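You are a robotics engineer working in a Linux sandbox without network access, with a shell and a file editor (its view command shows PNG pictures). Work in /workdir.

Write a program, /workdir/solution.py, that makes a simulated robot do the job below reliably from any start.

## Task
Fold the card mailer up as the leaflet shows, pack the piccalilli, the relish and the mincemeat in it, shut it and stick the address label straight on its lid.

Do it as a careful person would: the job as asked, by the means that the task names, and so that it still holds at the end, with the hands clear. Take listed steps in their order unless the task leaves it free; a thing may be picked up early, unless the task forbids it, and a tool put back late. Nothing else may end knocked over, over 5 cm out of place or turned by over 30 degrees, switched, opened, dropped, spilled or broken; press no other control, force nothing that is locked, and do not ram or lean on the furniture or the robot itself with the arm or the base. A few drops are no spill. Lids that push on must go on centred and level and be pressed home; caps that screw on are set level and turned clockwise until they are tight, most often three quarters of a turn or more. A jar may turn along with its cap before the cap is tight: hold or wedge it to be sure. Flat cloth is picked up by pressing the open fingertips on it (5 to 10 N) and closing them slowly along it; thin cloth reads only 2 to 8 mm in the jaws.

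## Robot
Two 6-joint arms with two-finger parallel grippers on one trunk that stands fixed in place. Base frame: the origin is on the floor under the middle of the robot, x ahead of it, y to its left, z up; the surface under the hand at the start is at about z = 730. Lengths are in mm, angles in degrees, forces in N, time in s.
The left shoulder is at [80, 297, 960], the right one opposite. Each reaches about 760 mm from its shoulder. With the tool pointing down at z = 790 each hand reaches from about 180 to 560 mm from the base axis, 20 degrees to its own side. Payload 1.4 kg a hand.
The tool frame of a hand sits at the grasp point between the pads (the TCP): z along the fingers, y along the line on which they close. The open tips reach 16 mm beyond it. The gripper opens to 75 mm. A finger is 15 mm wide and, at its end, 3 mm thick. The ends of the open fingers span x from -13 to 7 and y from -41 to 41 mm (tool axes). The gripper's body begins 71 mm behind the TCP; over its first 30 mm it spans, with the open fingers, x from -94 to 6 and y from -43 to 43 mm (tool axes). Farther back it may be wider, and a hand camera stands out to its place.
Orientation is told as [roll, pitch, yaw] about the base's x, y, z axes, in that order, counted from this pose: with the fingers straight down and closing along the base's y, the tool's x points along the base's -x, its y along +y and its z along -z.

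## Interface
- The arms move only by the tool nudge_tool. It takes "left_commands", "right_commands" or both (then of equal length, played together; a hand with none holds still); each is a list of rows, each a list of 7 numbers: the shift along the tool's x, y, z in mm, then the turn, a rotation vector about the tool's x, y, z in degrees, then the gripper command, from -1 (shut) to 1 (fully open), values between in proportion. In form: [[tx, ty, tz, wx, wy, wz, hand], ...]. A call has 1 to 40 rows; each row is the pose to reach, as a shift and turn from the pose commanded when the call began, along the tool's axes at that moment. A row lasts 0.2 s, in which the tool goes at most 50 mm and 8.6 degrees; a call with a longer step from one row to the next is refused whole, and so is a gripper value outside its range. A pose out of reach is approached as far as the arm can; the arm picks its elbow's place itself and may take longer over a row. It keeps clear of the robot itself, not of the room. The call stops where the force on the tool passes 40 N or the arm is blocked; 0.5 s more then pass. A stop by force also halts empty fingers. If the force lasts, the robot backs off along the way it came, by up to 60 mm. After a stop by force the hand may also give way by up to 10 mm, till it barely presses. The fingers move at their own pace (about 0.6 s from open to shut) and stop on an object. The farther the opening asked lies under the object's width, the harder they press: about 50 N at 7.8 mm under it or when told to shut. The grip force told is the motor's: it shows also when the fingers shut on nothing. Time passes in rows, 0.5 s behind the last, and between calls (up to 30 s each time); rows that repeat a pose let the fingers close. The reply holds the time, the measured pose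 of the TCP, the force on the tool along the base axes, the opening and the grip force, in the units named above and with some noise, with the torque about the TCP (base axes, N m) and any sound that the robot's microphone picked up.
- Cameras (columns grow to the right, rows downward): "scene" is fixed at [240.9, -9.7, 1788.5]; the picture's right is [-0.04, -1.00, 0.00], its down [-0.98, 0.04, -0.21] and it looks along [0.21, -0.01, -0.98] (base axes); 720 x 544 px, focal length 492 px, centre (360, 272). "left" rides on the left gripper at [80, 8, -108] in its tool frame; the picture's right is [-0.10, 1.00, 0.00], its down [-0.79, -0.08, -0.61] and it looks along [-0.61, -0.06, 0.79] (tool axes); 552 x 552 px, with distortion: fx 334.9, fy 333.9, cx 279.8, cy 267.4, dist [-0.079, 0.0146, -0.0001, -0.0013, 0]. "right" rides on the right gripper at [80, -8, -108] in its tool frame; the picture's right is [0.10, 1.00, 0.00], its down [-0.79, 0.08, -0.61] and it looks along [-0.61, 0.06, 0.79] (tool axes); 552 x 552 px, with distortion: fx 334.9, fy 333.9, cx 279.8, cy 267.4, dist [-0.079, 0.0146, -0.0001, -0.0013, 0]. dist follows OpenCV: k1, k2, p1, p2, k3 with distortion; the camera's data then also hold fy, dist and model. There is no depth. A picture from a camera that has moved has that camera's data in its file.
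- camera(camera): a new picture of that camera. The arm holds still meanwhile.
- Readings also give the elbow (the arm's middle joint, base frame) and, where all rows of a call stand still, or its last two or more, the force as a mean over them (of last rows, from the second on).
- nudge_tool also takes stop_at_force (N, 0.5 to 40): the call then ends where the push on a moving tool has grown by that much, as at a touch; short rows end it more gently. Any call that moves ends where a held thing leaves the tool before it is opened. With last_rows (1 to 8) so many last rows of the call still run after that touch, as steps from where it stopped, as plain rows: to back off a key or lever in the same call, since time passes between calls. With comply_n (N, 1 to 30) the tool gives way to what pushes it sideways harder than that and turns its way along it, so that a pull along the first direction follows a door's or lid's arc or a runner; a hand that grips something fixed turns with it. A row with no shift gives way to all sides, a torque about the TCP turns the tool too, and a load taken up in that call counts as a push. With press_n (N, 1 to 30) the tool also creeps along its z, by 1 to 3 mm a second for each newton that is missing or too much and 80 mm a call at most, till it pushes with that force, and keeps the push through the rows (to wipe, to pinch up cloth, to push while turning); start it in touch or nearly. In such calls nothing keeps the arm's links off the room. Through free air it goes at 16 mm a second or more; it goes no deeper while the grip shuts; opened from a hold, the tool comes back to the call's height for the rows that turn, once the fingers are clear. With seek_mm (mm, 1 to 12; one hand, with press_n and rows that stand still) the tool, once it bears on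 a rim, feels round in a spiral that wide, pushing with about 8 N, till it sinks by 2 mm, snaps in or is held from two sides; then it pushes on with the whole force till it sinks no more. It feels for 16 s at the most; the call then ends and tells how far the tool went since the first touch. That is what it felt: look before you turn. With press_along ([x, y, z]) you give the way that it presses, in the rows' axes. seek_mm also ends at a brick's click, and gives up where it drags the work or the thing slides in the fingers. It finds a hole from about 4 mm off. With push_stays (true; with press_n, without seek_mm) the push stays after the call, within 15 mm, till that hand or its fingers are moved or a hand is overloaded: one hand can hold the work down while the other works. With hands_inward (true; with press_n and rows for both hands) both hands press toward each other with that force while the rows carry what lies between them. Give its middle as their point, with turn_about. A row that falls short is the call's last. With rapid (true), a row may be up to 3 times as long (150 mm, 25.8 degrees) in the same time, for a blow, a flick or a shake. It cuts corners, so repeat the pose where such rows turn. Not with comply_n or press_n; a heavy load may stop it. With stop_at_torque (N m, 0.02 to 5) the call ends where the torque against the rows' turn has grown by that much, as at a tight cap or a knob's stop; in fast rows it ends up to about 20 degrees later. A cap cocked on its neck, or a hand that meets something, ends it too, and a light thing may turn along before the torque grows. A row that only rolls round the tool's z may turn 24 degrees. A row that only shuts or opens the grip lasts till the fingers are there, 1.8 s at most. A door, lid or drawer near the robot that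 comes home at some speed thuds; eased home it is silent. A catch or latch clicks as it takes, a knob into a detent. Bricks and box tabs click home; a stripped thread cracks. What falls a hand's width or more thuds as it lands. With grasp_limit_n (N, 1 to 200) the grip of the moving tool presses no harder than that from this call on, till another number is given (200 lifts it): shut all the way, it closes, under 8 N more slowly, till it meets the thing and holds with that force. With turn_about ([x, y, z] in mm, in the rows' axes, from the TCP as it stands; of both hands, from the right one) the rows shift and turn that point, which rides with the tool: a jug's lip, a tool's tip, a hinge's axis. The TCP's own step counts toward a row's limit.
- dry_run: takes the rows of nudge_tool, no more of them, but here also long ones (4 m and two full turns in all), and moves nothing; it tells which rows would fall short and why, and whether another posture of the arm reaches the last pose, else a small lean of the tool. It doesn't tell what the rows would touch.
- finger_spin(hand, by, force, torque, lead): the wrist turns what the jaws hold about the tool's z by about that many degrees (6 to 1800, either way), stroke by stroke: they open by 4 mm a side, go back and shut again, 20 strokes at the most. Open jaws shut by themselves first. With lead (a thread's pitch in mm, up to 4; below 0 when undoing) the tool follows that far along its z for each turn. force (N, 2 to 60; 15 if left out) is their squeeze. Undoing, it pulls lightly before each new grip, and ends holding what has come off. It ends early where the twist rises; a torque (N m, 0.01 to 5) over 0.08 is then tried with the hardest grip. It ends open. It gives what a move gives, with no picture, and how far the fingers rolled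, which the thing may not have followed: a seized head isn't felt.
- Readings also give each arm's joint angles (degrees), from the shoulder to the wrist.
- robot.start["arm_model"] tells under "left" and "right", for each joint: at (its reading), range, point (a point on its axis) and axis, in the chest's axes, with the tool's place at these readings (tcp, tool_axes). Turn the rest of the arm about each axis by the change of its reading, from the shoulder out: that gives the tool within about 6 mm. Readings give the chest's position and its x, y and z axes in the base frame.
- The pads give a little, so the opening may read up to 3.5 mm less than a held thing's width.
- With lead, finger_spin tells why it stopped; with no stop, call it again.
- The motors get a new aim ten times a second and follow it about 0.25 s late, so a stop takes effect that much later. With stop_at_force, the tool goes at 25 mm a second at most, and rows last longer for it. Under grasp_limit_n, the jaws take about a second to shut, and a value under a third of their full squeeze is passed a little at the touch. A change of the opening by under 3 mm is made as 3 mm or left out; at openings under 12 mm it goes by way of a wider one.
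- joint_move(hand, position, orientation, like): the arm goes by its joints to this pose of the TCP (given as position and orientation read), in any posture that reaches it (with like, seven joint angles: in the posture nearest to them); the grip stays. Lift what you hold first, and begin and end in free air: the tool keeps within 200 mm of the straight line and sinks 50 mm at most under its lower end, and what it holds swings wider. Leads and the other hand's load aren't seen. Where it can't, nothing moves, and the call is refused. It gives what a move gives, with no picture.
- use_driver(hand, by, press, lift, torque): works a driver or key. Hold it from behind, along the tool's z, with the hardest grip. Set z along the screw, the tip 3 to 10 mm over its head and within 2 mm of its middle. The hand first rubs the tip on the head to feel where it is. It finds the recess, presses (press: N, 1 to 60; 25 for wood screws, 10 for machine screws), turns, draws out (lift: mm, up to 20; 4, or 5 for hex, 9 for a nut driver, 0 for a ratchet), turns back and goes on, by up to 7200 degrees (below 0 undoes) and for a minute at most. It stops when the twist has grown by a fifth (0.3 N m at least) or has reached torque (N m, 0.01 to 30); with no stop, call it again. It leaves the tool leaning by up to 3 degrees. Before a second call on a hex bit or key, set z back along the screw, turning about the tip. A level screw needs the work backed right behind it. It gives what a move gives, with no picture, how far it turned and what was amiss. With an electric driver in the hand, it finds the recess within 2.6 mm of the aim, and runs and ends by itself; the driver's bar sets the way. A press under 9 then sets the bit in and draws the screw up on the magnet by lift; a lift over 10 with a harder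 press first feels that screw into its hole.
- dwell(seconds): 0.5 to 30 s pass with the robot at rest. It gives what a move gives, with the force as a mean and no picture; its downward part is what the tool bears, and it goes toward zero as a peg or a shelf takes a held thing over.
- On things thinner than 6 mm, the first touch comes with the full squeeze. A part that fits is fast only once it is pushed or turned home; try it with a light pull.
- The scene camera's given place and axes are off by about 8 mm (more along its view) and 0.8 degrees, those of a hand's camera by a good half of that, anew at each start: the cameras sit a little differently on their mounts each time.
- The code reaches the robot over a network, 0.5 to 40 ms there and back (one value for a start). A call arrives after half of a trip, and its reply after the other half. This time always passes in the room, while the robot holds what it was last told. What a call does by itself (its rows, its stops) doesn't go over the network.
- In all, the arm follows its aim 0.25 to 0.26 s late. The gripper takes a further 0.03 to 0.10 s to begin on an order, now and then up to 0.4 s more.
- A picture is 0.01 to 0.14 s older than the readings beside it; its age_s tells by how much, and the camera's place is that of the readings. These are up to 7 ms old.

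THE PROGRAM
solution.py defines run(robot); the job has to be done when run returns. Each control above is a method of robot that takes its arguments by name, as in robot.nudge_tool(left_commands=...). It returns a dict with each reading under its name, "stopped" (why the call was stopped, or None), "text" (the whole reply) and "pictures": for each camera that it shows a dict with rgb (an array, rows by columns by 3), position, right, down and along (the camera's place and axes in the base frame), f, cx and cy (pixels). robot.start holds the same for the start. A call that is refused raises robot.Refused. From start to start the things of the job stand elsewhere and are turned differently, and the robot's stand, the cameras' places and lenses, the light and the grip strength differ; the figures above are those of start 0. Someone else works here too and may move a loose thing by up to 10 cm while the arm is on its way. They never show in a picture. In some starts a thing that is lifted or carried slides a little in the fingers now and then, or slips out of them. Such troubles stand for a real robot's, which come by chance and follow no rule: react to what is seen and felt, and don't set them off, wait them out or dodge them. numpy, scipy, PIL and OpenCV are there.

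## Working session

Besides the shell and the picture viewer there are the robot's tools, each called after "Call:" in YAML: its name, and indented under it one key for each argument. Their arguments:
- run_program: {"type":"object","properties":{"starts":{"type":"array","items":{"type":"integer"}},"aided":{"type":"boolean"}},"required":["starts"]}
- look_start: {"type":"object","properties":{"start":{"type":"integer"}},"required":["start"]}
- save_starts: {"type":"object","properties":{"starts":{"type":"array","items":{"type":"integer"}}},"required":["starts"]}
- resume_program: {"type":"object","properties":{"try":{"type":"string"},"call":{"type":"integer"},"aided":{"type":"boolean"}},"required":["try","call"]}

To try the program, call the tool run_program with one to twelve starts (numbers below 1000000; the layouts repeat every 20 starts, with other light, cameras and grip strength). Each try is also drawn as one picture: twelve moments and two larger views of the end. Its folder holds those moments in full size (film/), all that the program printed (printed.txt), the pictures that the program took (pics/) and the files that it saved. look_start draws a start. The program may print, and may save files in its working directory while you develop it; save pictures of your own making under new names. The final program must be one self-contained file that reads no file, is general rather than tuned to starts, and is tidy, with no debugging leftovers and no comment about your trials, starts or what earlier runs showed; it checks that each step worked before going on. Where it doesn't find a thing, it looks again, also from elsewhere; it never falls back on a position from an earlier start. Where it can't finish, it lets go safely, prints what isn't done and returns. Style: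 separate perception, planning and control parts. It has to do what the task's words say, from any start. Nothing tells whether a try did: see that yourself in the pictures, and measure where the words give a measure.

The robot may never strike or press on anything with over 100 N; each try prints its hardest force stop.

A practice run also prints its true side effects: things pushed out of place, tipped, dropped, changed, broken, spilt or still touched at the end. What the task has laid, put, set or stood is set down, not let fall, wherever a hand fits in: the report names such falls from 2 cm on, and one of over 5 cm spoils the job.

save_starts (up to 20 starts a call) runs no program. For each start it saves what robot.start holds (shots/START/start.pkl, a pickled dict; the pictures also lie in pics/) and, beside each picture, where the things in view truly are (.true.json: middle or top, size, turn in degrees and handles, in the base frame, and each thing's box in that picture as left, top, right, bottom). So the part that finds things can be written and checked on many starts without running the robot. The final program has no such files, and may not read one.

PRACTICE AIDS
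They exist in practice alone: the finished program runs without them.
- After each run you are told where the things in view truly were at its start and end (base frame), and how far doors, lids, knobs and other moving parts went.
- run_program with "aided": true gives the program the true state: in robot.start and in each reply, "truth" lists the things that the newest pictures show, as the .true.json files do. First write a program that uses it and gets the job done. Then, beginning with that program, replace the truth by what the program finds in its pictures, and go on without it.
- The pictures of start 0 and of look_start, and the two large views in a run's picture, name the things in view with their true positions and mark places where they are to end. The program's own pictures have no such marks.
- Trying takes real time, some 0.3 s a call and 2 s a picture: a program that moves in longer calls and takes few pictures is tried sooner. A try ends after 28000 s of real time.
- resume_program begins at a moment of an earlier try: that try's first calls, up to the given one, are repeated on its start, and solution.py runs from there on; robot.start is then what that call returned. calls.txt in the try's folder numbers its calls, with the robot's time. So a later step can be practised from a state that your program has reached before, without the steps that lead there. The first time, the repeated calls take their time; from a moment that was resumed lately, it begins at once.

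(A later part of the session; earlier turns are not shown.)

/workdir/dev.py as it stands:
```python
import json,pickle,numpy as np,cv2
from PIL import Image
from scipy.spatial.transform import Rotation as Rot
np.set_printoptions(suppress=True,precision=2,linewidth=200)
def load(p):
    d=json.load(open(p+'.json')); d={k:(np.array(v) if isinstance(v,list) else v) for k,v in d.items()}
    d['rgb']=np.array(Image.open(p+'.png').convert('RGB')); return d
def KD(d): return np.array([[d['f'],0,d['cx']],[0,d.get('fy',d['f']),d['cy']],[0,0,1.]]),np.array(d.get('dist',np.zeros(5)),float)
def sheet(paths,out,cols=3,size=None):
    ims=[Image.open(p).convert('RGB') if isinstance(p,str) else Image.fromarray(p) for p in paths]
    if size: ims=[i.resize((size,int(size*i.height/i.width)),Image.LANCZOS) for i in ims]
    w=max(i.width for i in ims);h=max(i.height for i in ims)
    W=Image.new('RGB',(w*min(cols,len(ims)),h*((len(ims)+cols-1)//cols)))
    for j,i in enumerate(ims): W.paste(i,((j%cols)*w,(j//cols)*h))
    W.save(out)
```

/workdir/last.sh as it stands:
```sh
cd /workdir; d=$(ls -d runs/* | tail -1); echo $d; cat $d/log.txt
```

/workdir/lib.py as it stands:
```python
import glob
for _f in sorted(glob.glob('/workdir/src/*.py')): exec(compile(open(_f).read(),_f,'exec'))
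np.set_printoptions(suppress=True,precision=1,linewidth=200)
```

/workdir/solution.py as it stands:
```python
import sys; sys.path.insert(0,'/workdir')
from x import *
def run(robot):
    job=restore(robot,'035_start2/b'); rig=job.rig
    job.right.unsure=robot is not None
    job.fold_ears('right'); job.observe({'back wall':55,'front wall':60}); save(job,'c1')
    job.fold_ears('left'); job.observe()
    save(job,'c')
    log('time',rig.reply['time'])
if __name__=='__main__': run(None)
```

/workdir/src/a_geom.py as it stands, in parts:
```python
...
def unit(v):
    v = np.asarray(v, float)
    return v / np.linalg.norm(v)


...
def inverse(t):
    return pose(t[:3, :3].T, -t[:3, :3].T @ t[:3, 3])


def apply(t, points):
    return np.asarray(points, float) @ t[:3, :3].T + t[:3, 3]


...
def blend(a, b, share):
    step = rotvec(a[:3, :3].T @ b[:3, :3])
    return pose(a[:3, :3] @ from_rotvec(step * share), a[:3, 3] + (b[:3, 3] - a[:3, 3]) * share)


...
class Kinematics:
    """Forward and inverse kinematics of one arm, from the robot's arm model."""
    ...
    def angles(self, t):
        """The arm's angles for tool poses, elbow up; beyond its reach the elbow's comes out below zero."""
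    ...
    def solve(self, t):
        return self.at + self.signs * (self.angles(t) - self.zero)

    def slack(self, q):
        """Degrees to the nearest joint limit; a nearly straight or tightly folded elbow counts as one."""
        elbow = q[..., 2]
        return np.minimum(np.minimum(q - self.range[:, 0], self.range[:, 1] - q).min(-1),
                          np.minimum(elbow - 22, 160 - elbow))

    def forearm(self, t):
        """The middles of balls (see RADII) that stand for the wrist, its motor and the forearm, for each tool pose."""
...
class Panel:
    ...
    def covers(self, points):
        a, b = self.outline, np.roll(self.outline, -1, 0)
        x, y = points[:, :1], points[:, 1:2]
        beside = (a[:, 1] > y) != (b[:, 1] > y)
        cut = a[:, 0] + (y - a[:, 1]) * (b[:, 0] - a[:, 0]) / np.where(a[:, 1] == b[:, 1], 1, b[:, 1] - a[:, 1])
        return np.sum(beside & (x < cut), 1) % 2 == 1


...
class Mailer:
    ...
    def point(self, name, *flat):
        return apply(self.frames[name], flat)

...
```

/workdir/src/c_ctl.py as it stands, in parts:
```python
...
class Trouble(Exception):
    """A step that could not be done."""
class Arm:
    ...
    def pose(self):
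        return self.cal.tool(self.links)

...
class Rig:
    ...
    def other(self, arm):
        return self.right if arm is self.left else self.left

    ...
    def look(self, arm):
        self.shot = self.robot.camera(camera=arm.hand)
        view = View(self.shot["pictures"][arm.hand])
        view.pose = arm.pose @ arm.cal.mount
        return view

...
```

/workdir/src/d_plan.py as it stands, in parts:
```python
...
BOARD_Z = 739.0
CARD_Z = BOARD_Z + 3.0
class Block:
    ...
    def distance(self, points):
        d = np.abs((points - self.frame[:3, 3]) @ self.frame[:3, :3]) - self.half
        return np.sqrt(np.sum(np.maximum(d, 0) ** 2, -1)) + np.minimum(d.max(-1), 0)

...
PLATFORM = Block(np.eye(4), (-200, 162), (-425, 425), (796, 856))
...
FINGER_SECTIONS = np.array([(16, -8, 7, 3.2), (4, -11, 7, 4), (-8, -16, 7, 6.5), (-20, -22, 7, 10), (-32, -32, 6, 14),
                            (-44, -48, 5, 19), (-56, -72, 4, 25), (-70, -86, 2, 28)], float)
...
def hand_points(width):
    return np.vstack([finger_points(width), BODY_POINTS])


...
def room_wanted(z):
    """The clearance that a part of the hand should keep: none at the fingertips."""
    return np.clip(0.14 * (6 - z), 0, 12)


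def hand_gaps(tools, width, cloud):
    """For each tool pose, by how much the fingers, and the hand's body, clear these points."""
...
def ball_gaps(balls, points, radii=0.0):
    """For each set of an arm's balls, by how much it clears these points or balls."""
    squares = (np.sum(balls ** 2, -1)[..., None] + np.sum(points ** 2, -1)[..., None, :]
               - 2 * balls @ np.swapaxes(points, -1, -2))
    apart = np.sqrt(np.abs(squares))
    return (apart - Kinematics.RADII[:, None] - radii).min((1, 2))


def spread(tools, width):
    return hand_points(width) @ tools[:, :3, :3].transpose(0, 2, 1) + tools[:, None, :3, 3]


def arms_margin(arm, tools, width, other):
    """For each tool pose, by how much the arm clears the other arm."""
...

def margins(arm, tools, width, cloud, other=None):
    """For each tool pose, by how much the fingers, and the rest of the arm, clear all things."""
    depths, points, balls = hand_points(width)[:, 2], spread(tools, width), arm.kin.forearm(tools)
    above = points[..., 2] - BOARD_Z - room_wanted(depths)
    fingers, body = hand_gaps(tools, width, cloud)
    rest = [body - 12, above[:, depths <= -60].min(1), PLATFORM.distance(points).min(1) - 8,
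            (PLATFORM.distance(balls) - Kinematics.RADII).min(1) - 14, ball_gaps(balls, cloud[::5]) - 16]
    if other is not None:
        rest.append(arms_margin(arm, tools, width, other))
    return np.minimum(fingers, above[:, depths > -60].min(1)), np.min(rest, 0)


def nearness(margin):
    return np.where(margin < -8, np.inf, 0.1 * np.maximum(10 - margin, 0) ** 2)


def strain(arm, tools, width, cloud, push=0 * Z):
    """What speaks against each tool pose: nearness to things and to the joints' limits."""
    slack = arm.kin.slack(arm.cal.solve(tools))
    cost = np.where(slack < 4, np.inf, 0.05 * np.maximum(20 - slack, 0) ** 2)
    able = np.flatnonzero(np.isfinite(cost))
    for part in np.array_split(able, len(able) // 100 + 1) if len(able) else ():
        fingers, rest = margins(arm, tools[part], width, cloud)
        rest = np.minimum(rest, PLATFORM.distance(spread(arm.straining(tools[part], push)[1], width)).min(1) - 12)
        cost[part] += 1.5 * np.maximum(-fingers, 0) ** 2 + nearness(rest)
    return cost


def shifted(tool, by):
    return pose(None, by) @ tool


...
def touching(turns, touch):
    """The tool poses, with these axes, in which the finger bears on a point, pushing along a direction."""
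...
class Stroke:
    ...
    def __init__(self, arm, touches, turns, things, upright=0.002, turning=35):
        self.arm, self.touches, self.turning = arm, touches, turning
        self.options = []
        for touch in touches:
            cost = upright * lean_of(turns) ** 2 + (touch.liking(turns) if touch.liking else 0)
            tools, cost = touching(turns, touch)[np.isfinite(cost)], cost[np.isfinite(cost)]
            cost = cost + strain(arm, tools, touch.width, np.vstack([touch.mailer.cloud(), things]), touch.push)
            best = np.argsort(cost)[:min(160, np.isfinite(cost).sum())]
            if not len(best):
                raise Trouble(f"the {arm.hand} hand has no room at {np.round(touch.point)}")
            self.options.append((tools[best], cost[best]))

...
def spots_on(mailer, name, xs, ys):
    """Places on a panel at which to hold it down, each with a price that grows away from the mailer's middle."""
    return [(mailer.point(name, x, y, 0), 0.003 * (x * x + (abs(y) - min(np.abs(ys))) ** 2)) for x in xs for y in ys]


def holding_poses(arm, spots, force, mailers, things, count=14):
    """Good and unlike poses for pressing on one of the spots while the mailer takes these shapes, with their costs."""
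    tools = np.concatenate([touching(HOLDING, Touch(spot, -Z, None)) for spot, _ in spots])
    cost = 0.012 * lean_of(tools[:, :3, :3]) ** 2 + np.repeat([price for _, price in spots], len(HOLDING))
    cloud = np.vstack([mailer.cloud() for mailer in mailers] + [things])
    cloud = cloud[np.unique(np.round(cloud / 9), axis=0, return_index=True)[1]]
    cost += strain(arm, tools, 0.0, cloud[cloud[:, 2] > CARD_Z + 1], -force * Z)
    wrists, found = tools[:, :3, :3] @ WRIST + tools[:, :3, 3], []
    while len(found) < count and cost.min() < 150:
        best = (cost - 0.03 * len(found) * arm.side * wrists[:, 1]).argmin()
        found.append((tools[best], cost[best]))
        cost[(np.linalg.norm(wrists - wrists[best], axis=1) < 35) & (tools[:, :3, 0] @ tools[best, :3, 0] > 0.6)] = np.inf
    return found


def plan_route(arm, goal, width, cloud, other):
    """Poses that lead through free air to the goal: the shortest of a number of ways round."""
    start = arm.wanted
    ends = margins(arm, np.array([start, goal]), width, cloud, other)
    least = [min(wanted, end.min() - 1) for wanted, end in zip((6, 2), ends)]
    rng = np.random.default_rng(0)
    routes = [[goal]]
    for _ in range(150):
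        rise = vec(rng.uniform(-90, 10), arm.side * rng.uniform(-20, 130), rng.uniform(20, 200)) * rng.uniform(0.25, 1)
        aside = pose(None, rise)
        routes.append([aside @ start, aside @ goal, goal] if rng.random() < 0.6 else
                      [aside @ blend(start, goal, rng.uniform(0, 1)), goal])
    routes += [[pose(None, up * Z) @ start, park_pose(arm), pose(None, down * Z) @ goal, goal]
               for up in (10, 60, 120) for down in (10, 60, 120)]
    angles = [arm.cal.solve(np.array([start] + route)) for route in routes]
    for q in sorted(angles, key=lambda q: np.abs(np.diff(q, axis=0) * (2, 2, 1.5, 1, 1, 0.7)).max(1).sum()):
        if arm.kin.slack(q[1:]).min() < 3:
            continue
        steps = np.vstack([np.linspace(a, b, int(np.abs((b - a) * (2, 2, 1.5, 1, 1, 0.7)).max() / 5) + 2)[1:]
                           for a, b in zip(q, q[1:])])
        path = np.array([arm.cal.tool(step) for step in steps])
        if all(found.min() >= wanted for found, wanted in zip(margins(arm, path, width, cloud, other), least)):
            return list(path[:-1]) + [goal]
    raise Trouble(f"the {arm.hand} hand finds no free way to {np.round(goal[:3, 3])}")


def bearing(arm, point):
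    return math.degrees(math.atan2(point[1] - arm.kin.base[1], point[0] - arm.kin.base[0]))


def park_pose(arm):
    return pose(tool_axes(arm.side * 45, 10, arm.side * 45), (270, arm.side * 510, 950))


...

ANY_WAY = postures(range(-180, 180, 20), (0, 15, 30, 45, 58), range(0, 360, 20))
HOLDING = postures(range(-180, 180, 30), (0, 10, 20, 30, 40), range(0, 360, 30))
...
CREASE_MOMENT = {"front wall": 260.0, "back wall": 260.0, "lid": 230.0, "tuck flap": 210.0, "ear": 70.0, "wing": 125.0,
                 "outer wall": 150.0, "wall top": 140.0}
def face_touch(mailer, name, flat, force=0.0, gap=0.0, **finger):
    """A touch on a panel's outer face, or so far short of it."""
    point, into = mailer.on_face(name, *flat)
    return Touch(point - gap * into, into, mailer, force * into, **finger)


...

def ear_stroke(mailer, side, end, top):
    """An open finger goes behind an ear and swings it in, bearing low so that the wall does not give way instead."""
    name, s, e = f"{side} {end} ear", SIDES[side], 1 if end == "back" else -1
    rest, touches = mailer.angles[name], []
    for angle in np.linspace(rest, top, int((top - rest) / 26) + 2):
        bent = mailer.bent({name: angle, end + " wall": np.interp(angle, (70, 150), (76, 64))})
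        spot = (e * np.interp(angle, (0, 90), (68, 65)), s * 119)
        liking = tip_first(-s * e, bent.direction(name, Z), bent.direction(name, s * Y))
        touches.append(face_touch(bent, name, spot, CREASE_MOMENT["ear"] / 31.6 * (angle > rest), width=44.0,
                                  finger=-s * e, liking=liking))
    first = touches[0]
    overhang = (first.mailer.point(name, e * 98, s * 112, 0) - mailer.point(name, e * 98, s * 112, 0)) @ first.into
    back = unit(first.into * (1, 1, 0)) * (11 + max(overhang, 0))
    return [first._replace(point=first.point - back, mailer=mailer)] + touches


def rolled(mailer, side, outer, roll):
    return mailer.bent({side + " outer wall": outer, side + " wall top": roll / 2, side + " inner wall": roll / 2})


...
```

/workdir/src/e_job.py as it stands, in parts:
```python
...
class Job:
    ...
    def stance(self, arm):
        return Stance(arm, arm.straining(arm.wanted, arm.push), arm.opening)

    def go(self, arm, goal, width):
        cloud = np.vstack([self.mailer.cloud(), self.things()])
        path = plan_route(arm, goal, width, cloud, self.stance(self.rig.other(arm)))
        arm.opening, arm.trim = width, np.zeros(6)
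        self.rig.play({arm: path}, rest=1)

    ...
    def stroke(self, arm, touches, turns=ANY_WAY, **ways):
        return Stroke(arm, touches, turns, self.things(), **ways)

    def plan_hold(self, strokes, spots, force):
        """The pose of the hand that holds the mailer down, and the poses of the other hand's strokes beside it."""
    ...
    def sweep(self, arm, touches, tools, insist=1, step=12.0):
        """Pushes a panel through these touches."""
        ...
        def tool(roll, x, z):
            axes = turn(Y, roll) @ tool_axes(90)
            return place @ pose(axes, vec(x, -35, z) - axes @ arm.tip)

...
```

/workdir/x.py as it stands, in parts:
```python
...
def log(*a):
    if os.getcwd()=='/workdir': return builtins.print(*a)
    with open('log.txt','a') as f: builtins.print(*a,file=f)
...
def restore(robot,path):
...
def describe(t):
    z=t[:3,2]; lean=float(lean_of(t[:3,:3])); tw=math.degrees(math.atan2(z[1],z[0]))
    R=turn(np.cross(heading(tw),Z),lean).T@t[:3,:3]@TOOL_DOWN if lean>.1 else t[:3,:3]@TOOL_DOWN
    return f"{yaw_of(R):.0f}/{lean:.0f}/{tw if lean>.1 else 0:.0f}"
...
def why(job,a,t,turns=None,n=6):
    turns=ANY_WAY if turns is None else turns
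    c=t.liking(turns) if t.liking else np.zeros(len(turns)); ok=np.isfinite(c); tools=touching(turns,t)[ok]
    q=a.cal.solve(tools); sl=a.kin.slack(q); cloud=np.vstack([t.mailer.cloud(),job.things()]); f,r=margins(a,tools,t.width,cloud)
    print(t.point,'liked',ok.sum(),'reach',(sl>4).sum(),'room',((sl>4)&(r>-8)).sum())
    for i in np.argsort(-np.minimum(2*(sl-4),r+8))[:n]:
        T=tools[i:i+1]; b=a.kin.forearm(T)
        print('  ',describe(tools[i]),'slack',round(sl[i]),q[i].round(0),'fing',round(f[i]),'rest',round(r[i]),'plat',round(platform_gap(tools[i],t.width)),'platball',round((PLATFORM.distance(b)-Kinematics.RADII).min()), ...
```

```bash
cd /workdir && python - <<'E'
p='src/d_plan.py'; s=open(p).read()
a=s.index('def ear_stroke'); b=s.index('def rolled')
s=s[:a]+'''def bearing_low(touch, name, foot, most):
    """The touch with a liking for postures that bear far from the panel's crease and near the crease at its parent's
    foot, so that the parent does not give way instead."""
    panel, depths = PANELS[name], np.arange(16, -36, -3)
    _, low_x, _, thick = (np.interp(-depths, -FINGER_SECTIONS[:, 0], column) for column in FINGER_SECTIONS.T)
    edges = np.vstack([np.c_[x + 0 * depths, touch.finger * (touch.width / 2 + y * thick), depths]
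                       for x in (low_x, 7) for y in (0, 1)])

    def cost(turns):
        tools = inverse(touch.mailer.frames[name]) @ touching(turns, touch)
        points = edges @ tools[:, :3, :3].transpose(0, 2, 1) + tools[:, None, :3, 3]
        depth = np.where(panel.covers(points.reshape(-1, 3)).reshape(len(turns), -1), points[..., 2] + THICK, -99)
        levers = (np.abs(points[..., 0]) - foot) / np.maximum((points - panel.hinge) @ panel.outward - 4, 1)
        ratio = np.average(levers, 1, np.exp(depth - depth.max(1, keepdims=True)))
        return np.where((ratio < most) & (depth.max(1) < 9), 12 * (ratio / most) ** 4 + 0.1 * depth.max(1) ** 2, np.inf)
    return touch._replace(liking=cost)


def ear_stroke(mailer, side, end, top):
    """An open finger goes behind an ear and swings it in."""
    name, s, e = f"{side} {end} ear", SIDES[side], 1 if end == "back" else -1
    rest, touches = mailer.angles[name], []
    for angle in np.linspace(rest, top, int((top - rest) / 26) + 2):
        bent = mailer.bent({name: angle, end + " wall": np.interp(angle, (50, 150), (78, 62))})
        spot = (e * np.interp(angle, (0, 90), (68, 65)), s * 119)
        touch = face_touch(bent, name, spot, CREASE_MOMENT["ear"] / 31.6 * (angle > rest), width=44.0, finger=-s * e)
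        touches.append(bearing_low(touch, name, 51.5, 1.15))
    first = touches[0]
    overhang = (first.mailer.point(name, e * 98, s * 112, 0) - mailer.point(name, e * 98, s * 112, 0)) @ first.into
    back = unit(first.into * (1, 1, 0)) * (9 + max(overhang, 0))
    return [first._replace(point=first.point - back, mailer=mailer)] + touches


'''+s[b:]
s=s.replace("(0, 15, 30, 45, 58), range(0, 360, 20))","(0, 12, 22, 32, 45, 58), range(0, 360, 20))")
open(p,'w').write(s)
E
time python solution.py
```

```text
   hold l 32 60/20/-60
   push r 0 -60/22/80 -60/22/40 -40/22/60 -20/22/60 -20/22/80
   push r 0 -40/32/120 -40/32/140 -60/32/120 -60/32/100 -60/22/100 -60/12/100 -80/12/100
SAVED c1 workdir 119
   hold r 32 120/20/90
   push l 0 60/12/-20 60/22/-20 60/22/-40 40/22/-60 60/22/-60
   push l 0 40/32/-120 40/22/-80 60/22/-80 60/32/-80
SAVED c workdir 134
time 79.1
real	0m12.103s
user	0m11.307s
sys	0m0.907s
```

Call:
resume_program:
  try: "035_start2"
  call: 105
  aided: true

```text
start 2: the program ran to its end; ended at 374 s after 36 calls; force stops 0; side effects: none; picture: runs/038_start2/film.png
truly, at the start (base frame, mm): card mailer middle [347.0, -30.0, 740.0], turned -90.0 degrees; piccalilli middle [340.0, 287.0, 758.0], turned 177.0 degrees; card mailer inside top [351.0, -30.0, 742.0], turned -90.0 degrees; relish middle [282.0, 208.0, 758.0], turned -91.0 degrees; mincemeat middle [600.0, 274.0, 758.0], turned -96.0 degrees; address label middle [461.0, -365.0, 814.0], turned -90.0 degrees; card mailer left inner wall middle [348.0, 147.0, 740.0], turned to -0.0 degrees (shut 90.0, open 0.0); card mailer right outer wall middle [346.0, -147.0, 740.0], turned to 0.0 degrees (shut 90.0, open 0.0); card mailer right front ear middle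 [270.0, -139.0, 740.0], turned to -0.0 degrees (shut 90.0, open 0.0); card mailer front wall middle [269.0, -29.0, 740.0], turned to 0.0 degrees (shut 90.0, open 0.0); card mailer right wall top middle [346.0, -177.0, 740.0], turned to -0.0 degrees (shut 90.0, open 0.0); card mailer left wall top middle [348.0, 118.0, 740.0], turned to -0.0 degrees (shut 90.0, open 0.0); card mailer right inner wall middle [346.0, -206.0, 740.0], turned to -0.0 degrees (shut 90.0, open 0.0); card mailer right back ear middle [423.0, -140.0, 740.0], turned to 0.0 degrees (shut 90.0, open 0.0); card mailer left outer wall middle [347.0, 88.0, 740.0], turned to 0.0 degrees (shut 90.0, open 0.0); card mailer back wall middle [425.0, -30.0, 740.0], turned to -0.0 degrees (shut 90.0, open 0.0)
truly, at the end (base frame, mm): card mailer middle [348.0, -29.0, 740.0], turned -89.0 degrees; piccalilli middle [341.0, 287.0, 758.0], turned 177.0 degrees; card mailer inside top [352.0, -29.0, 742.0], turned -89.0 degrees; relish middle [282.0, 208.0, 758.0], turned -91.0 degrees; mincemeat middle [600.0, 274.0, 758.0], turned -96.0 degrees; address label middle [461.0, -365.0, 814.0], turned -90.0 degrees; card mailer right front ear middle [304.0, -125.0, 773.0], turned to 68.5 degrees (shut 90.0, open 0.0); card mailer left wall top middle [346.0, 118.0, 741.0], turned to -0.4 degrees (shut 90.0, open 0.0); card mailer right outer wall middle [349.0, -146.0, 741.0], turned to 0.1 degrees (shut 90.0, open 0.0); card mailer right back ear middle [410.0, -136.0, 765.0], turned to 21.3 degrees (shut 90.0, open 0.0); card mailer left back ear middle [396.0, 60.0, 774.0], turned to 86.4 degrees (shut 90.0, open 0.0); card mailer left inner wall middle [346.0, 147.0, 740.0], turned to 0.4 degrees (shut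 90.0, open 0.0); card mailer left outer wall middle [346.0, 89.0, 741.0], turned to 0.0 degrees (shut 90.0, open 0.0); card mailer back wall middle [416.0, -28.0, 762.0], turned to 52.3 degrees (shut 90.0, open 0.0); card mailer front wall middle [284.0, -30.0, 763.0], turned to 61.1 degrees (shut 90.0, open 0.0); card mailer left front ear middle [303.0, 58.0, 773.0], turned to 89.3 degrees (shut 90.0, open 0.0)
truly, parts that move: card mailer left inner wall turns from 90 (shut) to 0 (open) degrees: -0 at the start, -0 to 0.4 on the way, 0.4 at the end; card mailer right outer wall turns from 90 (shut) to 0 (open) degrees: 0 at the start, 0 to 0.1 on the way, 0.1 at the end; card mailer right front ear turns from 90 (shut) to 0 (open) degrees: -0 at the start, -0.9 to 155.4 on the way, 68.5 at the end; card mailer front wall turns from 90 (shut) to 0 (open) degrees: 0 at the start, 0 to 74.9 on the way, 61.1 at the end; card mailer right wall top turns from 90 (shut) to 0 (open) degrees: -0 at the start, -0 to -0 on the way, -0 at the end; card mailer left wall top turns from 90 (shut) to 0 (open) degrees: -0 at the start, -0.4 to -0 on the way, -0.4 at the end; card mailer right inner wall turns from 90 (shut) to 0 (open) degrees: -0 at the start, -0 to -0 on the way, -0 at the end; card mailer right back ear turns from 90 (shut) to 0 (open) degrees: 0 at the start, -1.2 to 21.7 on the way, 21.3 at the end
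```

```bash
cd /workdir && sh last.sh
```

```text
runs/038_start2
   hold l 32 60/20/-60
   push r 0 -60/22/80 -60/22/40 -40/22/60 -20/22/60 -20/22/80
   push r 0 -40/32/120 -40/32/140 -60/32/120 -60/32/100 -60/22/100 -60/12/100 -80/12/100
sweep t=296 r [ -78. -120.   14.] miss [-3. -1.  1.] felt [ 0.  1. -2.] w44 M[348, -29, 740] y-90 t0 bw=68 fw=73
sweep t=300 r [-19. -95.  24.] miss [9. 8. 5.] felt [ 0.  1. -0.] w44 M[348, -29, 740] y-90 t0 bw=68 fw=75 rfe=85
sweep t=303 r [-44. -62.  21.] miss [-3. -1.  1.] felt [-2.  1. -1.] w44 M[348, -29, 740] y-90 t0 bw=68 fw=64 rfe=155
off t=305 r [ -32. -117.   66.] miss [6. 2. 0.] felt [-1. -1.  1.] w44 M[348, -29, 740] y-90 t0 bw=68 fw=64 rfe=82
sweep t=311 r [  80. -118.   15.] miss [-1.  1.  2.] felt [ 0. -0.  1.] w44 M[348, -29, 740] y-90 t0 bw=65 fw=64
sweep t=314 r [ 20. -96.  22.] miss [-10.  12.   3.] felt [ 0. -1.  1.] w44 M[348, -29, 740] y-90 t0 bw=66 fw=64 rbe=22 rfe=82
sweep t=318 r [ 51. -58.  19.] miss [7. 2. 1.] felt [ 0.  1. -2.] w44 M[348, -29, 740] y-90 t0 bw=55 fw=64 rbe=21 rfe=82
off t=320 r [  39. -128.   63.] miss [ 6. -2. -2.] felt [-1. -0.  1.] w44 M[348, -29, 740] y-90 t0 bw=55 fw=64 rbe=21 rfe=68
observe 0.6 M[348, -29, 740] y-90 t0 bw=55 fw=64 rbe=21 rfe=68
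SAVED c1 038_start2 123
   hold r 33 120/20/90
   push l 0 60/12/-20 60/22/-20 60/22/-40 40/22/-60 60/22/-60
   push l 0 40/32/-120 40/22/-80 60/22/-80 60/32/-80
sweep t=347 l [-84. 120.  13.] miss [-2.  1.  0.] felt [ 0. -0. -0.] w44 M[348, -29, 740] y-90 t0 bw=55 fw=64 rfe=68
sweep t=350 l [-22.  99.  23.] miss [ 7. -7.  4.] felt [ 0. -1.  1.] w44 M[348, -29, 740] y-90 t0 bw=55 fw=74 lfe=82 rfe=68
sweep t=354 l [-50.  60.  18.] miss [-8. -1. -2.] felt [-0.  2.  1.] w44 M[348, -29, 740] y-90 t0 bw=55 fw=61 lfe=166 rfe=68
off t=356 l [-33. 121.  65.] miss [ 6. -2.  0.] felt [-1.  1.  1.] w44 M[348, -29, 740] y-89 t0 bw=55 fw=61 lfe=89 rfe=68
sweep t=362 l [ 92. 118.  15.] miss [ 1. -0.  2.] felt [0. 0. 0.] w44 M[348, -29, 740] y-89 t0 bw=55 fw=61 rfe=68
sweep t=365 l [ 19. 102.  17.] miss [-12.  -6.  -2.] felt [ 1. -1.  0.] w44 M[348, -29, 740] y-89 t0 bw=69 fw=61 lbe=78 lfe=89 rfe=68
sweep t=369 l [48. 62. 20.] miss [5. 2. 2.] felt [ 1. -2. -2.] w44 M[348, -29, 740] y-89 t0 bw=52 fw=61 lbe=162 lfe=89 rfe=68
off t=372 l [ 32. 124.  64.] miss [ 5. -2. -1.] felt [-1.  1.  1.] w44 M[348, -29, 740] y-89 t0 bw=52 fw=61 lbe=86 rfe=68
observe 0.6 M[348, -29, 740] y-89 t0 bw=52 fw=61 lbe=86 lfe=89 rbe=21 rfe=68
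SAVED c 038_start2 141
time 374.1
```

```bash
cd /workdir && cat > solution.py <<'E'
import sys; sys.path.insert(0,'/workdir')
from x import *
def run(robot):
    job=restore(robot,'035_start2/b'); rig=job.rig; self=job; side='right'
    job.right.unsure=robot is not None
    arm = self.rig.arms[side]
    holder, mailer = self.rig.other(arm), self.mailer
    strokes = [ear_stroke(mailer, side, end, 158) for end in ("front", "back")]
    spots = spots_on(mailer, "base", (-20, 0, 20), holder.side * vec(0, 25, 50))
    hold, paths = self.plan_hold([self.stroke(arm, touches) for touches in strokes], spots, 16)
    touches,tools=strokes[1],paths[1]
    self.go(arm, tools[0] @ pose(None, -50 * Z), 44)
    self.hold(holder, hold, 16)
    for i in range(6):
        self.sweep(arm, touches[i:i+1], tools[i:i+1], 0, 9)
        log('     want',apply(inverse(mailer.place),apply(arm.wanted,arm.tip)),describe(arm.pose))
        if robot: rig.look(arm)
if __name__=='__main__': run(None)
E
```

```text
(no output)
```

Call:
resume_program:
  try: "035_start2"
  call: 105
  aided: true

```text
start 2: the program ran to its end; ended at 301 s after 16 calls; force stops 0; side effects: parcel is still touched; picture: runs/039_start2/film.png
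truly, at the start (base frame, mm): card mailer middle [347.0, -30.0, 740.0], turned -90.0 degrees; piccalilli middle [340.0, 287.0, 758.0], turned 177.0 degrees; card mailer inside top [351.0, -30.0, 742.0], turned -90.0 degrees; relish middle [282.0, 208.0, 758.0], turned -91.0 degrees; mincemeat middle [600.0, 274.0, 758.0], turned -96.0 degrees; address label middle [461.0, -365.0, 814.0], turned -90.0 degrees; card mailer left inner wall middle [348.0, 147.0, 740.0], turned to -0.0 degrees (shut 90.0, open 0.0); card mailer right outer wall middle [346.0, -147.0, 740.0], turned to 0.0 degrees (shut 90.0, open 0.0); card mailer right front ear middle [270.0, -139.0, 740.0], turned to -0.0 degrees (shut 90.0, open 0.0); card mailer front wall middle [269.0, -29.0, 740.0], turned to 0.0 degrees (shut 90.0, open 0.0); card mailer right wall top middle [346.0, -177.0, 740.0], turned to -0.0 degrees (shut 90.0, open 0.0); card mailer left wall top middle [348.0, 118.0, 740.0], turned to -0.0 degrees (shut 90.0, open 0.0); card mailer right inner wall middle [346.0, -206.0, 740.0], turned to -0.0 degrees (shut 90.0, open 0.0); card mailer right back ear middle [423.0, -140.0, 740.0], turned to 0.0 degrees (shut 90.0, open 0.0); card mailer left outer wall middle [347.0, 88.0, 740.0], turned to 0.0 degrees (shut 90.0, open 0.0); card mailer back wall middle [425.0, -30.0, 740.0], turned to -0.0 degrees (shut 90.0, open 0.0)
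truly, at the end (base frame, mm): card mailer middle [295.0, -45.0, 740.0], turned -97.0 degrees; piccalilli middle [340.0, 287.0, 758.0], turned 177.0 degrees; card mailer inside top [299.0, -46.0, 742.0], turned -97.0 degrees; relish middle [282.0, 208.0, 758.0], turned -91.0 degrees; mincemeat middle [600.0, 274.0, 758.0], turned -96.0 degrees; address label middle [461.0, -365.0, 814.0], turned -90.0 degrees; card mailer right back ear middle [357.0, -163.0, 750.0], turned to -0.1 degrees (shut 90.0, open 0.0); card mailer back wall middle [371.0, -54.0, 750.0], turned to 21.9 degrees (shut 90.0, open 0.0); card mailer left outer wall middle [309.0, 72.0, 741.0], turned to 0.2 degrees (shut 90.0, open 0.0); card mailer right lid wing middle [432.0, -160.0, 777.0], turned to -1.5 degrees (shut 90.0, open 0.0); card mailer left back ear middle [382.0, 55.0, 750.0], turned to -0.3 degrees (shut 90.0, open 0.0); card mailer left front ear middle [265.0, 61.0, 769.0], turned to 47.9 degrees (shut 90.0, open 0.0); card mailer right outer wall middle [282.0, -162.0, 741.0], turned to 0.5 degrees (shut 90.0, open 0.0); card mailer front wall middle [237.0, -38.0, 766.0], turned to 73.2 degrees (shut 90.0, open 0.0); parcel project board middle [414.0, -30.0, 734.0], turned -90.0 degrees; card mailer left wall top middle [312.0, 101.0, 741.0], turned to -0.4 degrees (shut 90.0, open 0.0)
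truly, parts that move: card mailer left inner wall turns from 90 (shut) to 0 (open) degrees: -0 at the start, -0 to 0.4 on the way, 0.4 at the end; card mailer right outer wall turns from 90 (shut) to 0 (open) degrees: 0 at the start, 0 to 0.5 on the way, 0.5 at the end; card mailer right front ear turns from 90 (shut) to 0 (open) degrees: -0 at the start, -0 to -0 on the way, -0 at the end; card mailer front wall turns from 90 (shut) to 0 (open) degrees: 0 at the start, 0 to 73.6 on the way, 73.2 at the end; card mailer right wall top turns from 90 (shut) to 0 (open) degrees: -0 at the start, -0 to -0 on the way, -0 at the end; card mailer left wall top turns from 90 (shut) to 0 (open) degrees: -0 at the start, -0.4 to -0 on the way, -0.4 at the end; card mailer right inner wall turns from 90 (shut) to 0 (open) degrees: -0 at the start, -0 to -0 on the way, -0 at the end; card mailer right back ear turns from 90 (shut) to 0 (open) degrees: 0 at the start, -1.2 to 0 on the way, -0.1 at the end
```

```bash
cd /workdir && sh last.sh; cat > sh.py <<'E'
import sys,glob
from dev import *
d=sorted(glob.glob('runs/*'))[-1] if len(sys.argv)<4 else sys.argv[3]
sheet(sorted(glob.glob(d+'/'+sys.argv[1]))[:12],'v/s.png',3,int(sys.argv[2]) if len(sys.argv)>2 else 420)
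E
python sh.py 'pics/*right.png'
```

```text
runs/039_start2
   hold l 32 60/20/-60
   push r 0 -60/22/80 -60/22/40 -40/22/60 -20/22/60 -20/22/80
   push r 0 -40/32/120 -40/32/140 -60/32/120 -60/32/100 -60/22/100 -60/12/100 -80/12/100
sweep t=295 r [  83. -120.   17.] miss [ 3. -2.  5.] felt [-0.  1. -1.] w44 M[295, -45, 740] y-97 t0 bw=9 fw=73 lfe=48 lid=-3 rlw=-2
     want [  80.7 -118.5   12.8] -40/32/119
sweep t=296 r [  71. -117.   17.] miss [7. 2. 4.] felt [-1.  0. -1.] w44 M[295, -45, 740] y-97 t0 bw=9 fw=73 lfe=48 lid=-3 rlw=-2
     want [  63.4 -118.8   12.8] -40/31/137
sweep t=297 r [  33. -119.   13.] miss [-18.   1.  -1.] felt [ 0.  1. -0.] w44 M[295, -45, 740] y-97 t0 bw=17 fw=73 lfe=48 rlw=-2
     want [  50.8 -119.8   14.8] -60/34/126
sweep t=299 r [  32. -117.   18.] miss [-7. -0.  1.] felt [-1.  3. -1.] w44 M[295, -45, 740] y-97 t0 bw=22 fw=73 lfe=48 rlw=-2
     want [  39.2 -116.2   16.5] -60/33/102
sweep t=300 r [ 21. -98.  21.] miss [-10.  10.   2.] felt [-0. -1.  0.] w44 M[295, -45, 740] y-97 t0 bw=22 fw=73 lfe=48 rlw=-2
     want [  30.3 -107.9   18.8] -59/25/103
sweep t=301 r [ 26. -82.  25.] miss [ 0. 15.  4.] felt [ 0. -1.  1.] w44 M[295, -45, 740] y-97 t0 bw=22 fw=73 lfe=48 lid=-2 rlw=-2
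     want [ 25.8 -96.2  21.3] -59/15/98
```

View /workdir/v/s.png

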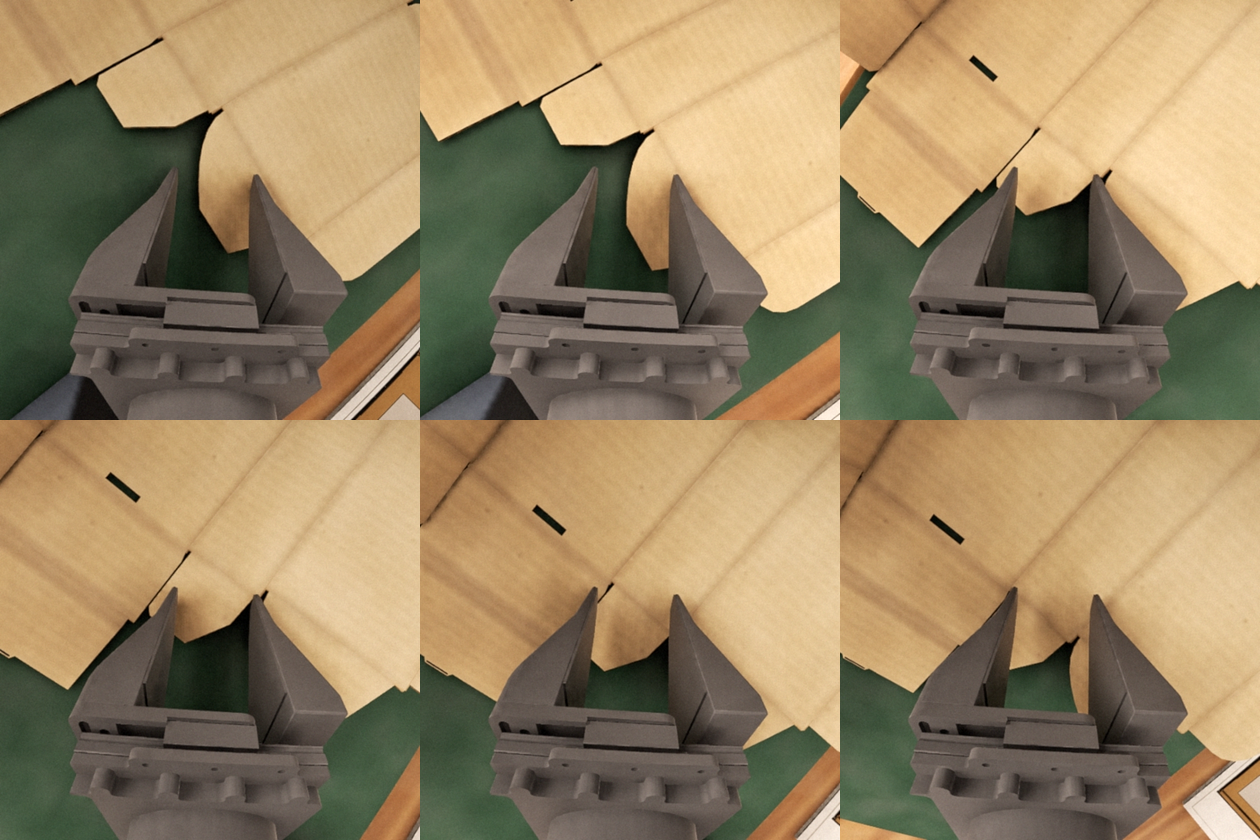

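```bash
cd /workdir && python - <<'E'
p='src/d_plan.py'; s=open(p).read()
a=s.index('def margins('); b=s.index('def nearness')
s=s[:a]+'''class Room:
    """What a hand has to keep clear of: the mailer in one or more shapes, and points on other things."""

    def __init__(self, mailers, things):
        cloud = np.vstack([mailer.cloud() for mailer in mailers] + [things])
        self.cloud = cloud[np.unique(np.round(cloud / 6), axis=0, return_index=True)[1]]
        self.sheets = list({(name, frame.round(1).tobytes()): (PANELS[name], inverse(frame))
                            for mailer in mailers for name, frame in mailer.frames.items()}.values())

    def pierced(self, tools, width):
        """For each tool pose, whether a finger's shank goes through the card."""
        lines = np.array([[(x0, side * (width / 2 + 2), 6), (x1, side * (width / 2 + 6), -70)]
                          for side in (-1, 1) for x0, x1 in ((4, 2), (-7, -50))])
        found = np.zeros((len(tools), len(lines)), bool)
        for panel, back in self.sheets:
            local = back @ tools
            a, b = np.einsum("nij,lkj->knli", local[:, :3, :3], lines) + local[:, None, :3, 3] + Z * THICK / 2
            through = a[..., 2] * b[..., 2] < 0
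            a, b = a[through], b[through]
            found[through] |= panel.covers(a + (b - a) * a[:, 2:] / (a - b)[:, 2:])
        return found.any(1)


def margins(arm, tools, width, room, other=None):
    """For each tool pose, by how much the fingers, and the rest of the arm, clear all things."""
    depths, points, balls = hand_points(width)[:, 2], spread(tools, width), arm.kin.forearm(tools)
    above = points[..., 2] - BOARD_Z - room_wanted(depths)
    fingers, body = hand_gaps(tools, width, room.cloud)
    fingers = np.minimum(fingers, above[:, depths > -60].min(1)) - 8 * room.pierced(tools, width)
    rest = [body - 12, above[:, depths <= -60].min(1), PLATFORM.distance(points).min(1) - 8,
            (PLATFORM.distance(balls) - Kinematics.RADII).min(1) - 14, ball_gaps(balls, room.cloud[::5]) - 16]
    if other is not None:
        rest.append(arms_margin(arm, tools, width, other))
    return np.array([fingers, np.min(rest, 0)])


'''+s[b:]
s=s.replace("def strain(arm, tools, width, cloud, push=0 * Z):","def strain(arm, tools, width, room, push=0 * Z):")
s=s.replace("margins(arm, tools[part], width, cloud)","margins(arm, tools[part], width, room)")
s=s.replace("np.vstack([touch.mailer.cloud(), things]), touch.push)","Room([touch.mailer], things), touch.push)")
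s=s.replace('''    cloud = np.vstack([mailer.cloud() for mailer in mailers] + [things])
    cloud = cloud[np.unique(np.round(cloud / 9), axis=0, return_index=True)[1]]
    cost += strain(arm, tools, 0.0, cloud[cloud[:, 2] > CARD_Z + 1], -force * Z)
''','''    cost += strain(arm, shifted(tools, 3 * Z), 0.0, Room(mailers, things), -force * Z)
''')
a=s.index('def plan_route'); b=s.index('def bearing(')
s=s[:a]+'''def plan_route(arm, goal, width, room, other):
    """Poses that lead through free air to the goal: the shortest of a number of ways round."""
    start, pace = arm.wanted, vec(2, 2, 1.5, 1, 1, 0.7)
    ends = np.array([start, goal])
    at_ends = margins(arm, ends, width, room, other)
    rng = np.random.default_rng(0)
    routes = [[goal]]
    for _ in range(300):
        aside = vec(rng.uniform(-90, 10), arm.side * rng.uniform(-20, 130), rng.uniform(20, 200)) * rng.uniform(0.2, 1)
        out, into = (end @ pose(None, -rng.choice((0, 25, 50)) * Z) for end in ends)
        between = [out, into] if rng.random() < 0.6 else [blend(out, into, rng.uniform(0, 1))]
        routes.append([out, *(shifted(t, aside) for t in between), into, goal])
    routes += [[shifted(start, up * Z), park_pose(arm), shifted(goal, down * Z), goal]
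               for up in (10, 60, 120) for down in (10, 60, 120)]
    angles = [q for q in (arm.cal.solve(np.array([start] + route)) for route in routes) if arm.kin.slack(q[1:]).min() > 2]

    def sampled(q, step):
        return arm.cal.tool(np.vstack([np.linspace(a, b, math.ceil(np.abs((b - a) * pace).max() / step) + 1)[1:]
                                       for a, b in zip(q, q[1:])] + [q[-1:]]))

    def clear(path, wanted):
        far = np.linalg.norm(path[:, None, :3, 3] - ends[:, :3, 3], axis=2)
        least = np.minimum((at_ends[:, None] - 2 + 0.12 * far).min(2), wanted[:, None])
        return np.all(margins(arm, path, width, room, other) >= least)

    for wanted in (vec(14, 6), vec(7, 0)):
        for q in sorted(angles, key=lambda q: np.abs(np.diff(q, axis=0) * pace).max(1).sum()):
            if clear(sampled(q, 16), wanted) and clear(sampled(q, 2), wanted):
                return list(sampled(q, 5))
    raise Trouble(f"the {arm.hand} hand finds no free way to {np.round(goal[:3, 3])}")


'''+s[b:]
open(p,'w').write(s)
p='src/e_job.py'; s=open(p).read()
s=s.replace('''        cloud = np.vstack([self.mailer.cloud(), self.things()])
        path = plan_route(arm, goal, width, cloud, self.stance(self.rig.other(arm)))
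''','''        path = plan_route(arm, goal, width, Room([self.mailer], self.things()), self.stance(self.rig.other(arm)))
''')
open(p,'w').write(s)
p='x.py'; s=open(p).read()
s=s.replace("cloud=np.vstack([t.mailer.cloud(),job.things()]); f,r=margins(a,tools,t.width,cloud)","room=Room([t.mailer],job.things()); cloud=room.cloud; f,r=margins(a,tools,t.width,room)")
open(p,'w').write(s)
E
cat > t.py <<'E'
from x import *
job=restore(None,'035_start2/b')
for a in (job.left,job.right):
    for w in (0,44,60): print(a.hand,w,describe(a.wanted),apply(inverse(job.mailer.place),a.wanted[:3,3]),margins(a,a.wanted[None],w,Room([job.mailer],job.things())).ravel())
E
python t.py; time python solution.py
```

```text
left 0 30/10/-90 [  0.  162.8  42. ] [26.9 37. ]
left 44 30/10/-90 [  0.  162.8  42. ] [23.6 37. ]
left 60 30/10/-90 [  0.  162.8  42. ] [22.8 37. ]
right 0 40/45/80 [102.2 -86.  186.3] [ 7.1 80.1]
right 44 40/45/80 [102.2 -86.  186.3] [13.8 80.1]
right 60 40/45/80 [102.2 -86.  186.3] [20.9 80.1]
   hold l 31 60/20/-60
   push r 0 -60/22/80 -60/22/40 -40/22/60 -20/22/60 -20/22/80
   push r 0 -40/32/120 -40/32/140 -60/32/120 -60/32/100 -60/22/100 -60/12/100 -80/12/100
     want [  80.7 -118.5   12.8] -40/32/120
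     want [  63.4 -118.8   12.8] -40/32/140
     want [  50.8 -119.8   14.8] -60/32/119
     want [  39.2 -116.2   16.5] -60/32/99
     want [  30.3 -107.9   18.8] -60/22/100
     want [ 25.8 -96.2  21.3] -60/12/101
real	0m5.814s
user	0m5.606s
sys	0m0.372s
```

Call:
resume_program:
  try: "035_start2"
  call: 105
  aided: true

```text
start 2: the program ran to its end; ended at 303 s after 16 calls; force stops 0; side effects: parcel is still touched; picture: runs/040_start2/film.png
truly, at the start (base frame, mm): card mailer middle [347.0, -30.0, 740.0], turned -90.0 degrees; piccalilli middle [340.0, 287.0, 758.0], turned 177.0 degrees; card mailer inside top [351.0, -30.0, 742.0], turned -90.0 degrees; relish middle [282.0, 208.0, 758.0], turned -91.0 degrees; mincemeat middle [600.0, 274.0, 758.0], turned -96.0 degrees; address label middle [461.0, -365.0, 814.0], turned -90.0 degrees; card mailer left inner wall middle [348.0, 147.0, 740.0], turned to -0.0 degrees (shut 90.0, open 0.0); card mailer right outer wall middle [346.0, -147.0, 740.0], turned to 0.0 degrees (shut 90.0, open 0.0); card mailer right front ear middle [270.0, -139.0, 740.0], turned to -0.0 degrees (shut 90.0, open 0.0); card mailer front wall middle [269.0, -29.0, 740.0], turned to 0.0 degrees (shut 90.0, open 0.0); card mailer right wall top middle [346.0, -177.0, 740.0], turned to -0.0 degrees (shut 90.0, open 0.0); card mailer left wall top middle [348.0, 118.0, 740.0], turned to -0.0 degrees (shut 90.0, open 0.0); card mailer right inner wall middle [346.0, -206.0, 740.0], turned to -0.0 degrees (shut 90.0, open 0.0); card mailer right back ear middle [423.0, -140.0, 740.0], turned to 0.0 degrees (shut 90.0, open 0.0); card mailer left outer wall middle [347.0, 88.0, 740.0], turned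 to 0.0 degrees (shut 90.0, open 0.0); card mailer back wall middle [425.0, -30.0, 740.0], turned to -0.0 degrees (shut 90.0, open 0.0)
truly, at the end (base frame, mm): card mailer middle [348.0, -29.0, 740.0], turned -90.0 degrees; piccalilli middle [340.0, 287.0, 758.0], turned 177.0 degrees; card mailer inside top [352.0, -29.0, 742.0], turned -90.0 degrees; relish middle [282.0, 208.0, 758.0], turned -91.0 degrees; mincemeat middle [600.0, 274.0, 758.0], turned -96.0 degrees; address label middle [461.0, -365.0, 814.0], turned -90.0 degrees; card mailer right outer wall middle [349.0, -146.0, 741.0], turned to 0.1 degrees (shut 90.0, open 0.0); card mailer right back ear middle [403.0, -136.0, 767.0], turned to 22.6 degrees (shut 90.0, open 0.0); card mailer front wall middle [289.0, -29.0, 766.0], turned to 73.1 degrees (shut 90.0, open 0.0); card mailer right wall top middle [349.0, -176.0, 741.0], turned to -0.0 degrees (shut 90.0, open 0.0); card mailer right front ear middle [290.0, -139.0, 764.0], turned to -0.9 degrees (shut 90.0, open 0.0); card mailer left front ear middle [288.0, 80.0, 764.0], turned to -0.9 degrees (shut 90.0, open 0.0); card mailer right inner wall middle [349.0, -205.0, 741.0], turned to -0.0 degrees (shut 90.0, open 0.0); card mailer left outer wall middle [347.0, 89.0, 741.0], turned to 0.1 degrees (shut 90.0, open 0.0); card mailer back wall middle [410.0, -28.0, 765.0], turned to 65.1 degrees (shut 90.0, open 0.0); parcel project board middle [414.0, -30.0, 734.0], turned -90.0 degrees
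truly, parts that move: card mailer left inner wall turns from 90 (shut) to 0 (open) degrees: -0 at the start, -0 to 0.4 on the way, 0.4 at the end; card mailer right outer wall turns from 90 (shut) to 0 (open) degrees: 0 at the start, 0 to 0.1 on the way, 0.1 at the end; card mailer right front ear turns from 90 (shut) to 0 (open) degrees: -0 at the start, -0.9 to -0 on the way, -0.9 at the end; card mailer front wall turns from 90 (shut) to 0 (open) degrees: 0 at the start, 0 to 73.1 on the way, 73.1 at the end; card mailer right wall top turns from 90 (shut) to 0 (open) degrees: -0 at the start, -0 to -0 on the way, -0 at the end; card mailer left wall top turns from 90 (shut) to 0 (open) degrees: -0 at the start, -0.4 to -0 on the way, -0.4 at the end; card mailer right inner wall turns from 90 (shut) to 0 (open) degrees: -0 at the start, -0 to -0 on the way, -0 at the end; card mailer right back ear turns from 90 (shut) to 0 (open) degrees: 0 at the start, -1.2 to 39.1 on the way, 22.6 at the end
```

```bash
cd /workdir && sh last.sh; python sh.py 'pics/*right.png'
```

```text
runs/040_start2
   hold l 31 60/20/-60
   push r 0 -60/22/80 -60/22/40 -40/22/60 -20/22/60 -20/22/80
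   push r 0 -40/32/120 -40/32/140 -60/32/120 -60/32/100 -60/22/100 -60/12/100 -80/12/100
sweep t=296 r [  82. -120.   15.] miss [ 2. -1.  2.] felt [ 0.  1. -0.] w44 M[348, -29, 740] y-90 t0 bw=68 fw=73
     want [  80.7 -118.5   12.8] -40/32/120
sweep t=298 r [  68. -117.   16.] miss [5. 1. 3.] felt [-0. -0. -0.] w44 M[348, -29, 740] y-90 t0 bw=68 fw=73
     want [  63.4 -118.8   12.8] -39/31/138
sweep t=299 r [  34. -120.   11.] miss [-17.  -0.  -4.] felt [-0.  1.  1.] w44 M[348, -29, 740] y-90 t0 bw=68 fw=73 rbe=39
     want [  50.8 -119.8   14.8] -60/34/126
sweep t=300 r [  21. -113.   14.] miss [-18.   3.  -2.] felt [ 1.  1. -0.] w44 M[348, -29, 740] y-90 t0 bw=67 fw=73 rbe=24
     want [  39.2 -116.2   16.5] -60/33/107
sweep t=301 r [ 21. -98.  22.] miss [-9.  9.  3.] felt [ 0. -0. -0.] w44 M[348, -29, 740] y-90 t0 bw=66 fw=73 rbe=23
     want [  30.3 -107.9   18.8] -59/25/104
sweep t=303 r [ 26. -80.  25.] miss [-0. 16.  4.] felt [ 0. -1.  2.] w44 M[348, -29, 740] y-90 t0 bw=65 fw=73 rbe=23
     want [ 25.8 -96.2  21.3] -59/15/99
```

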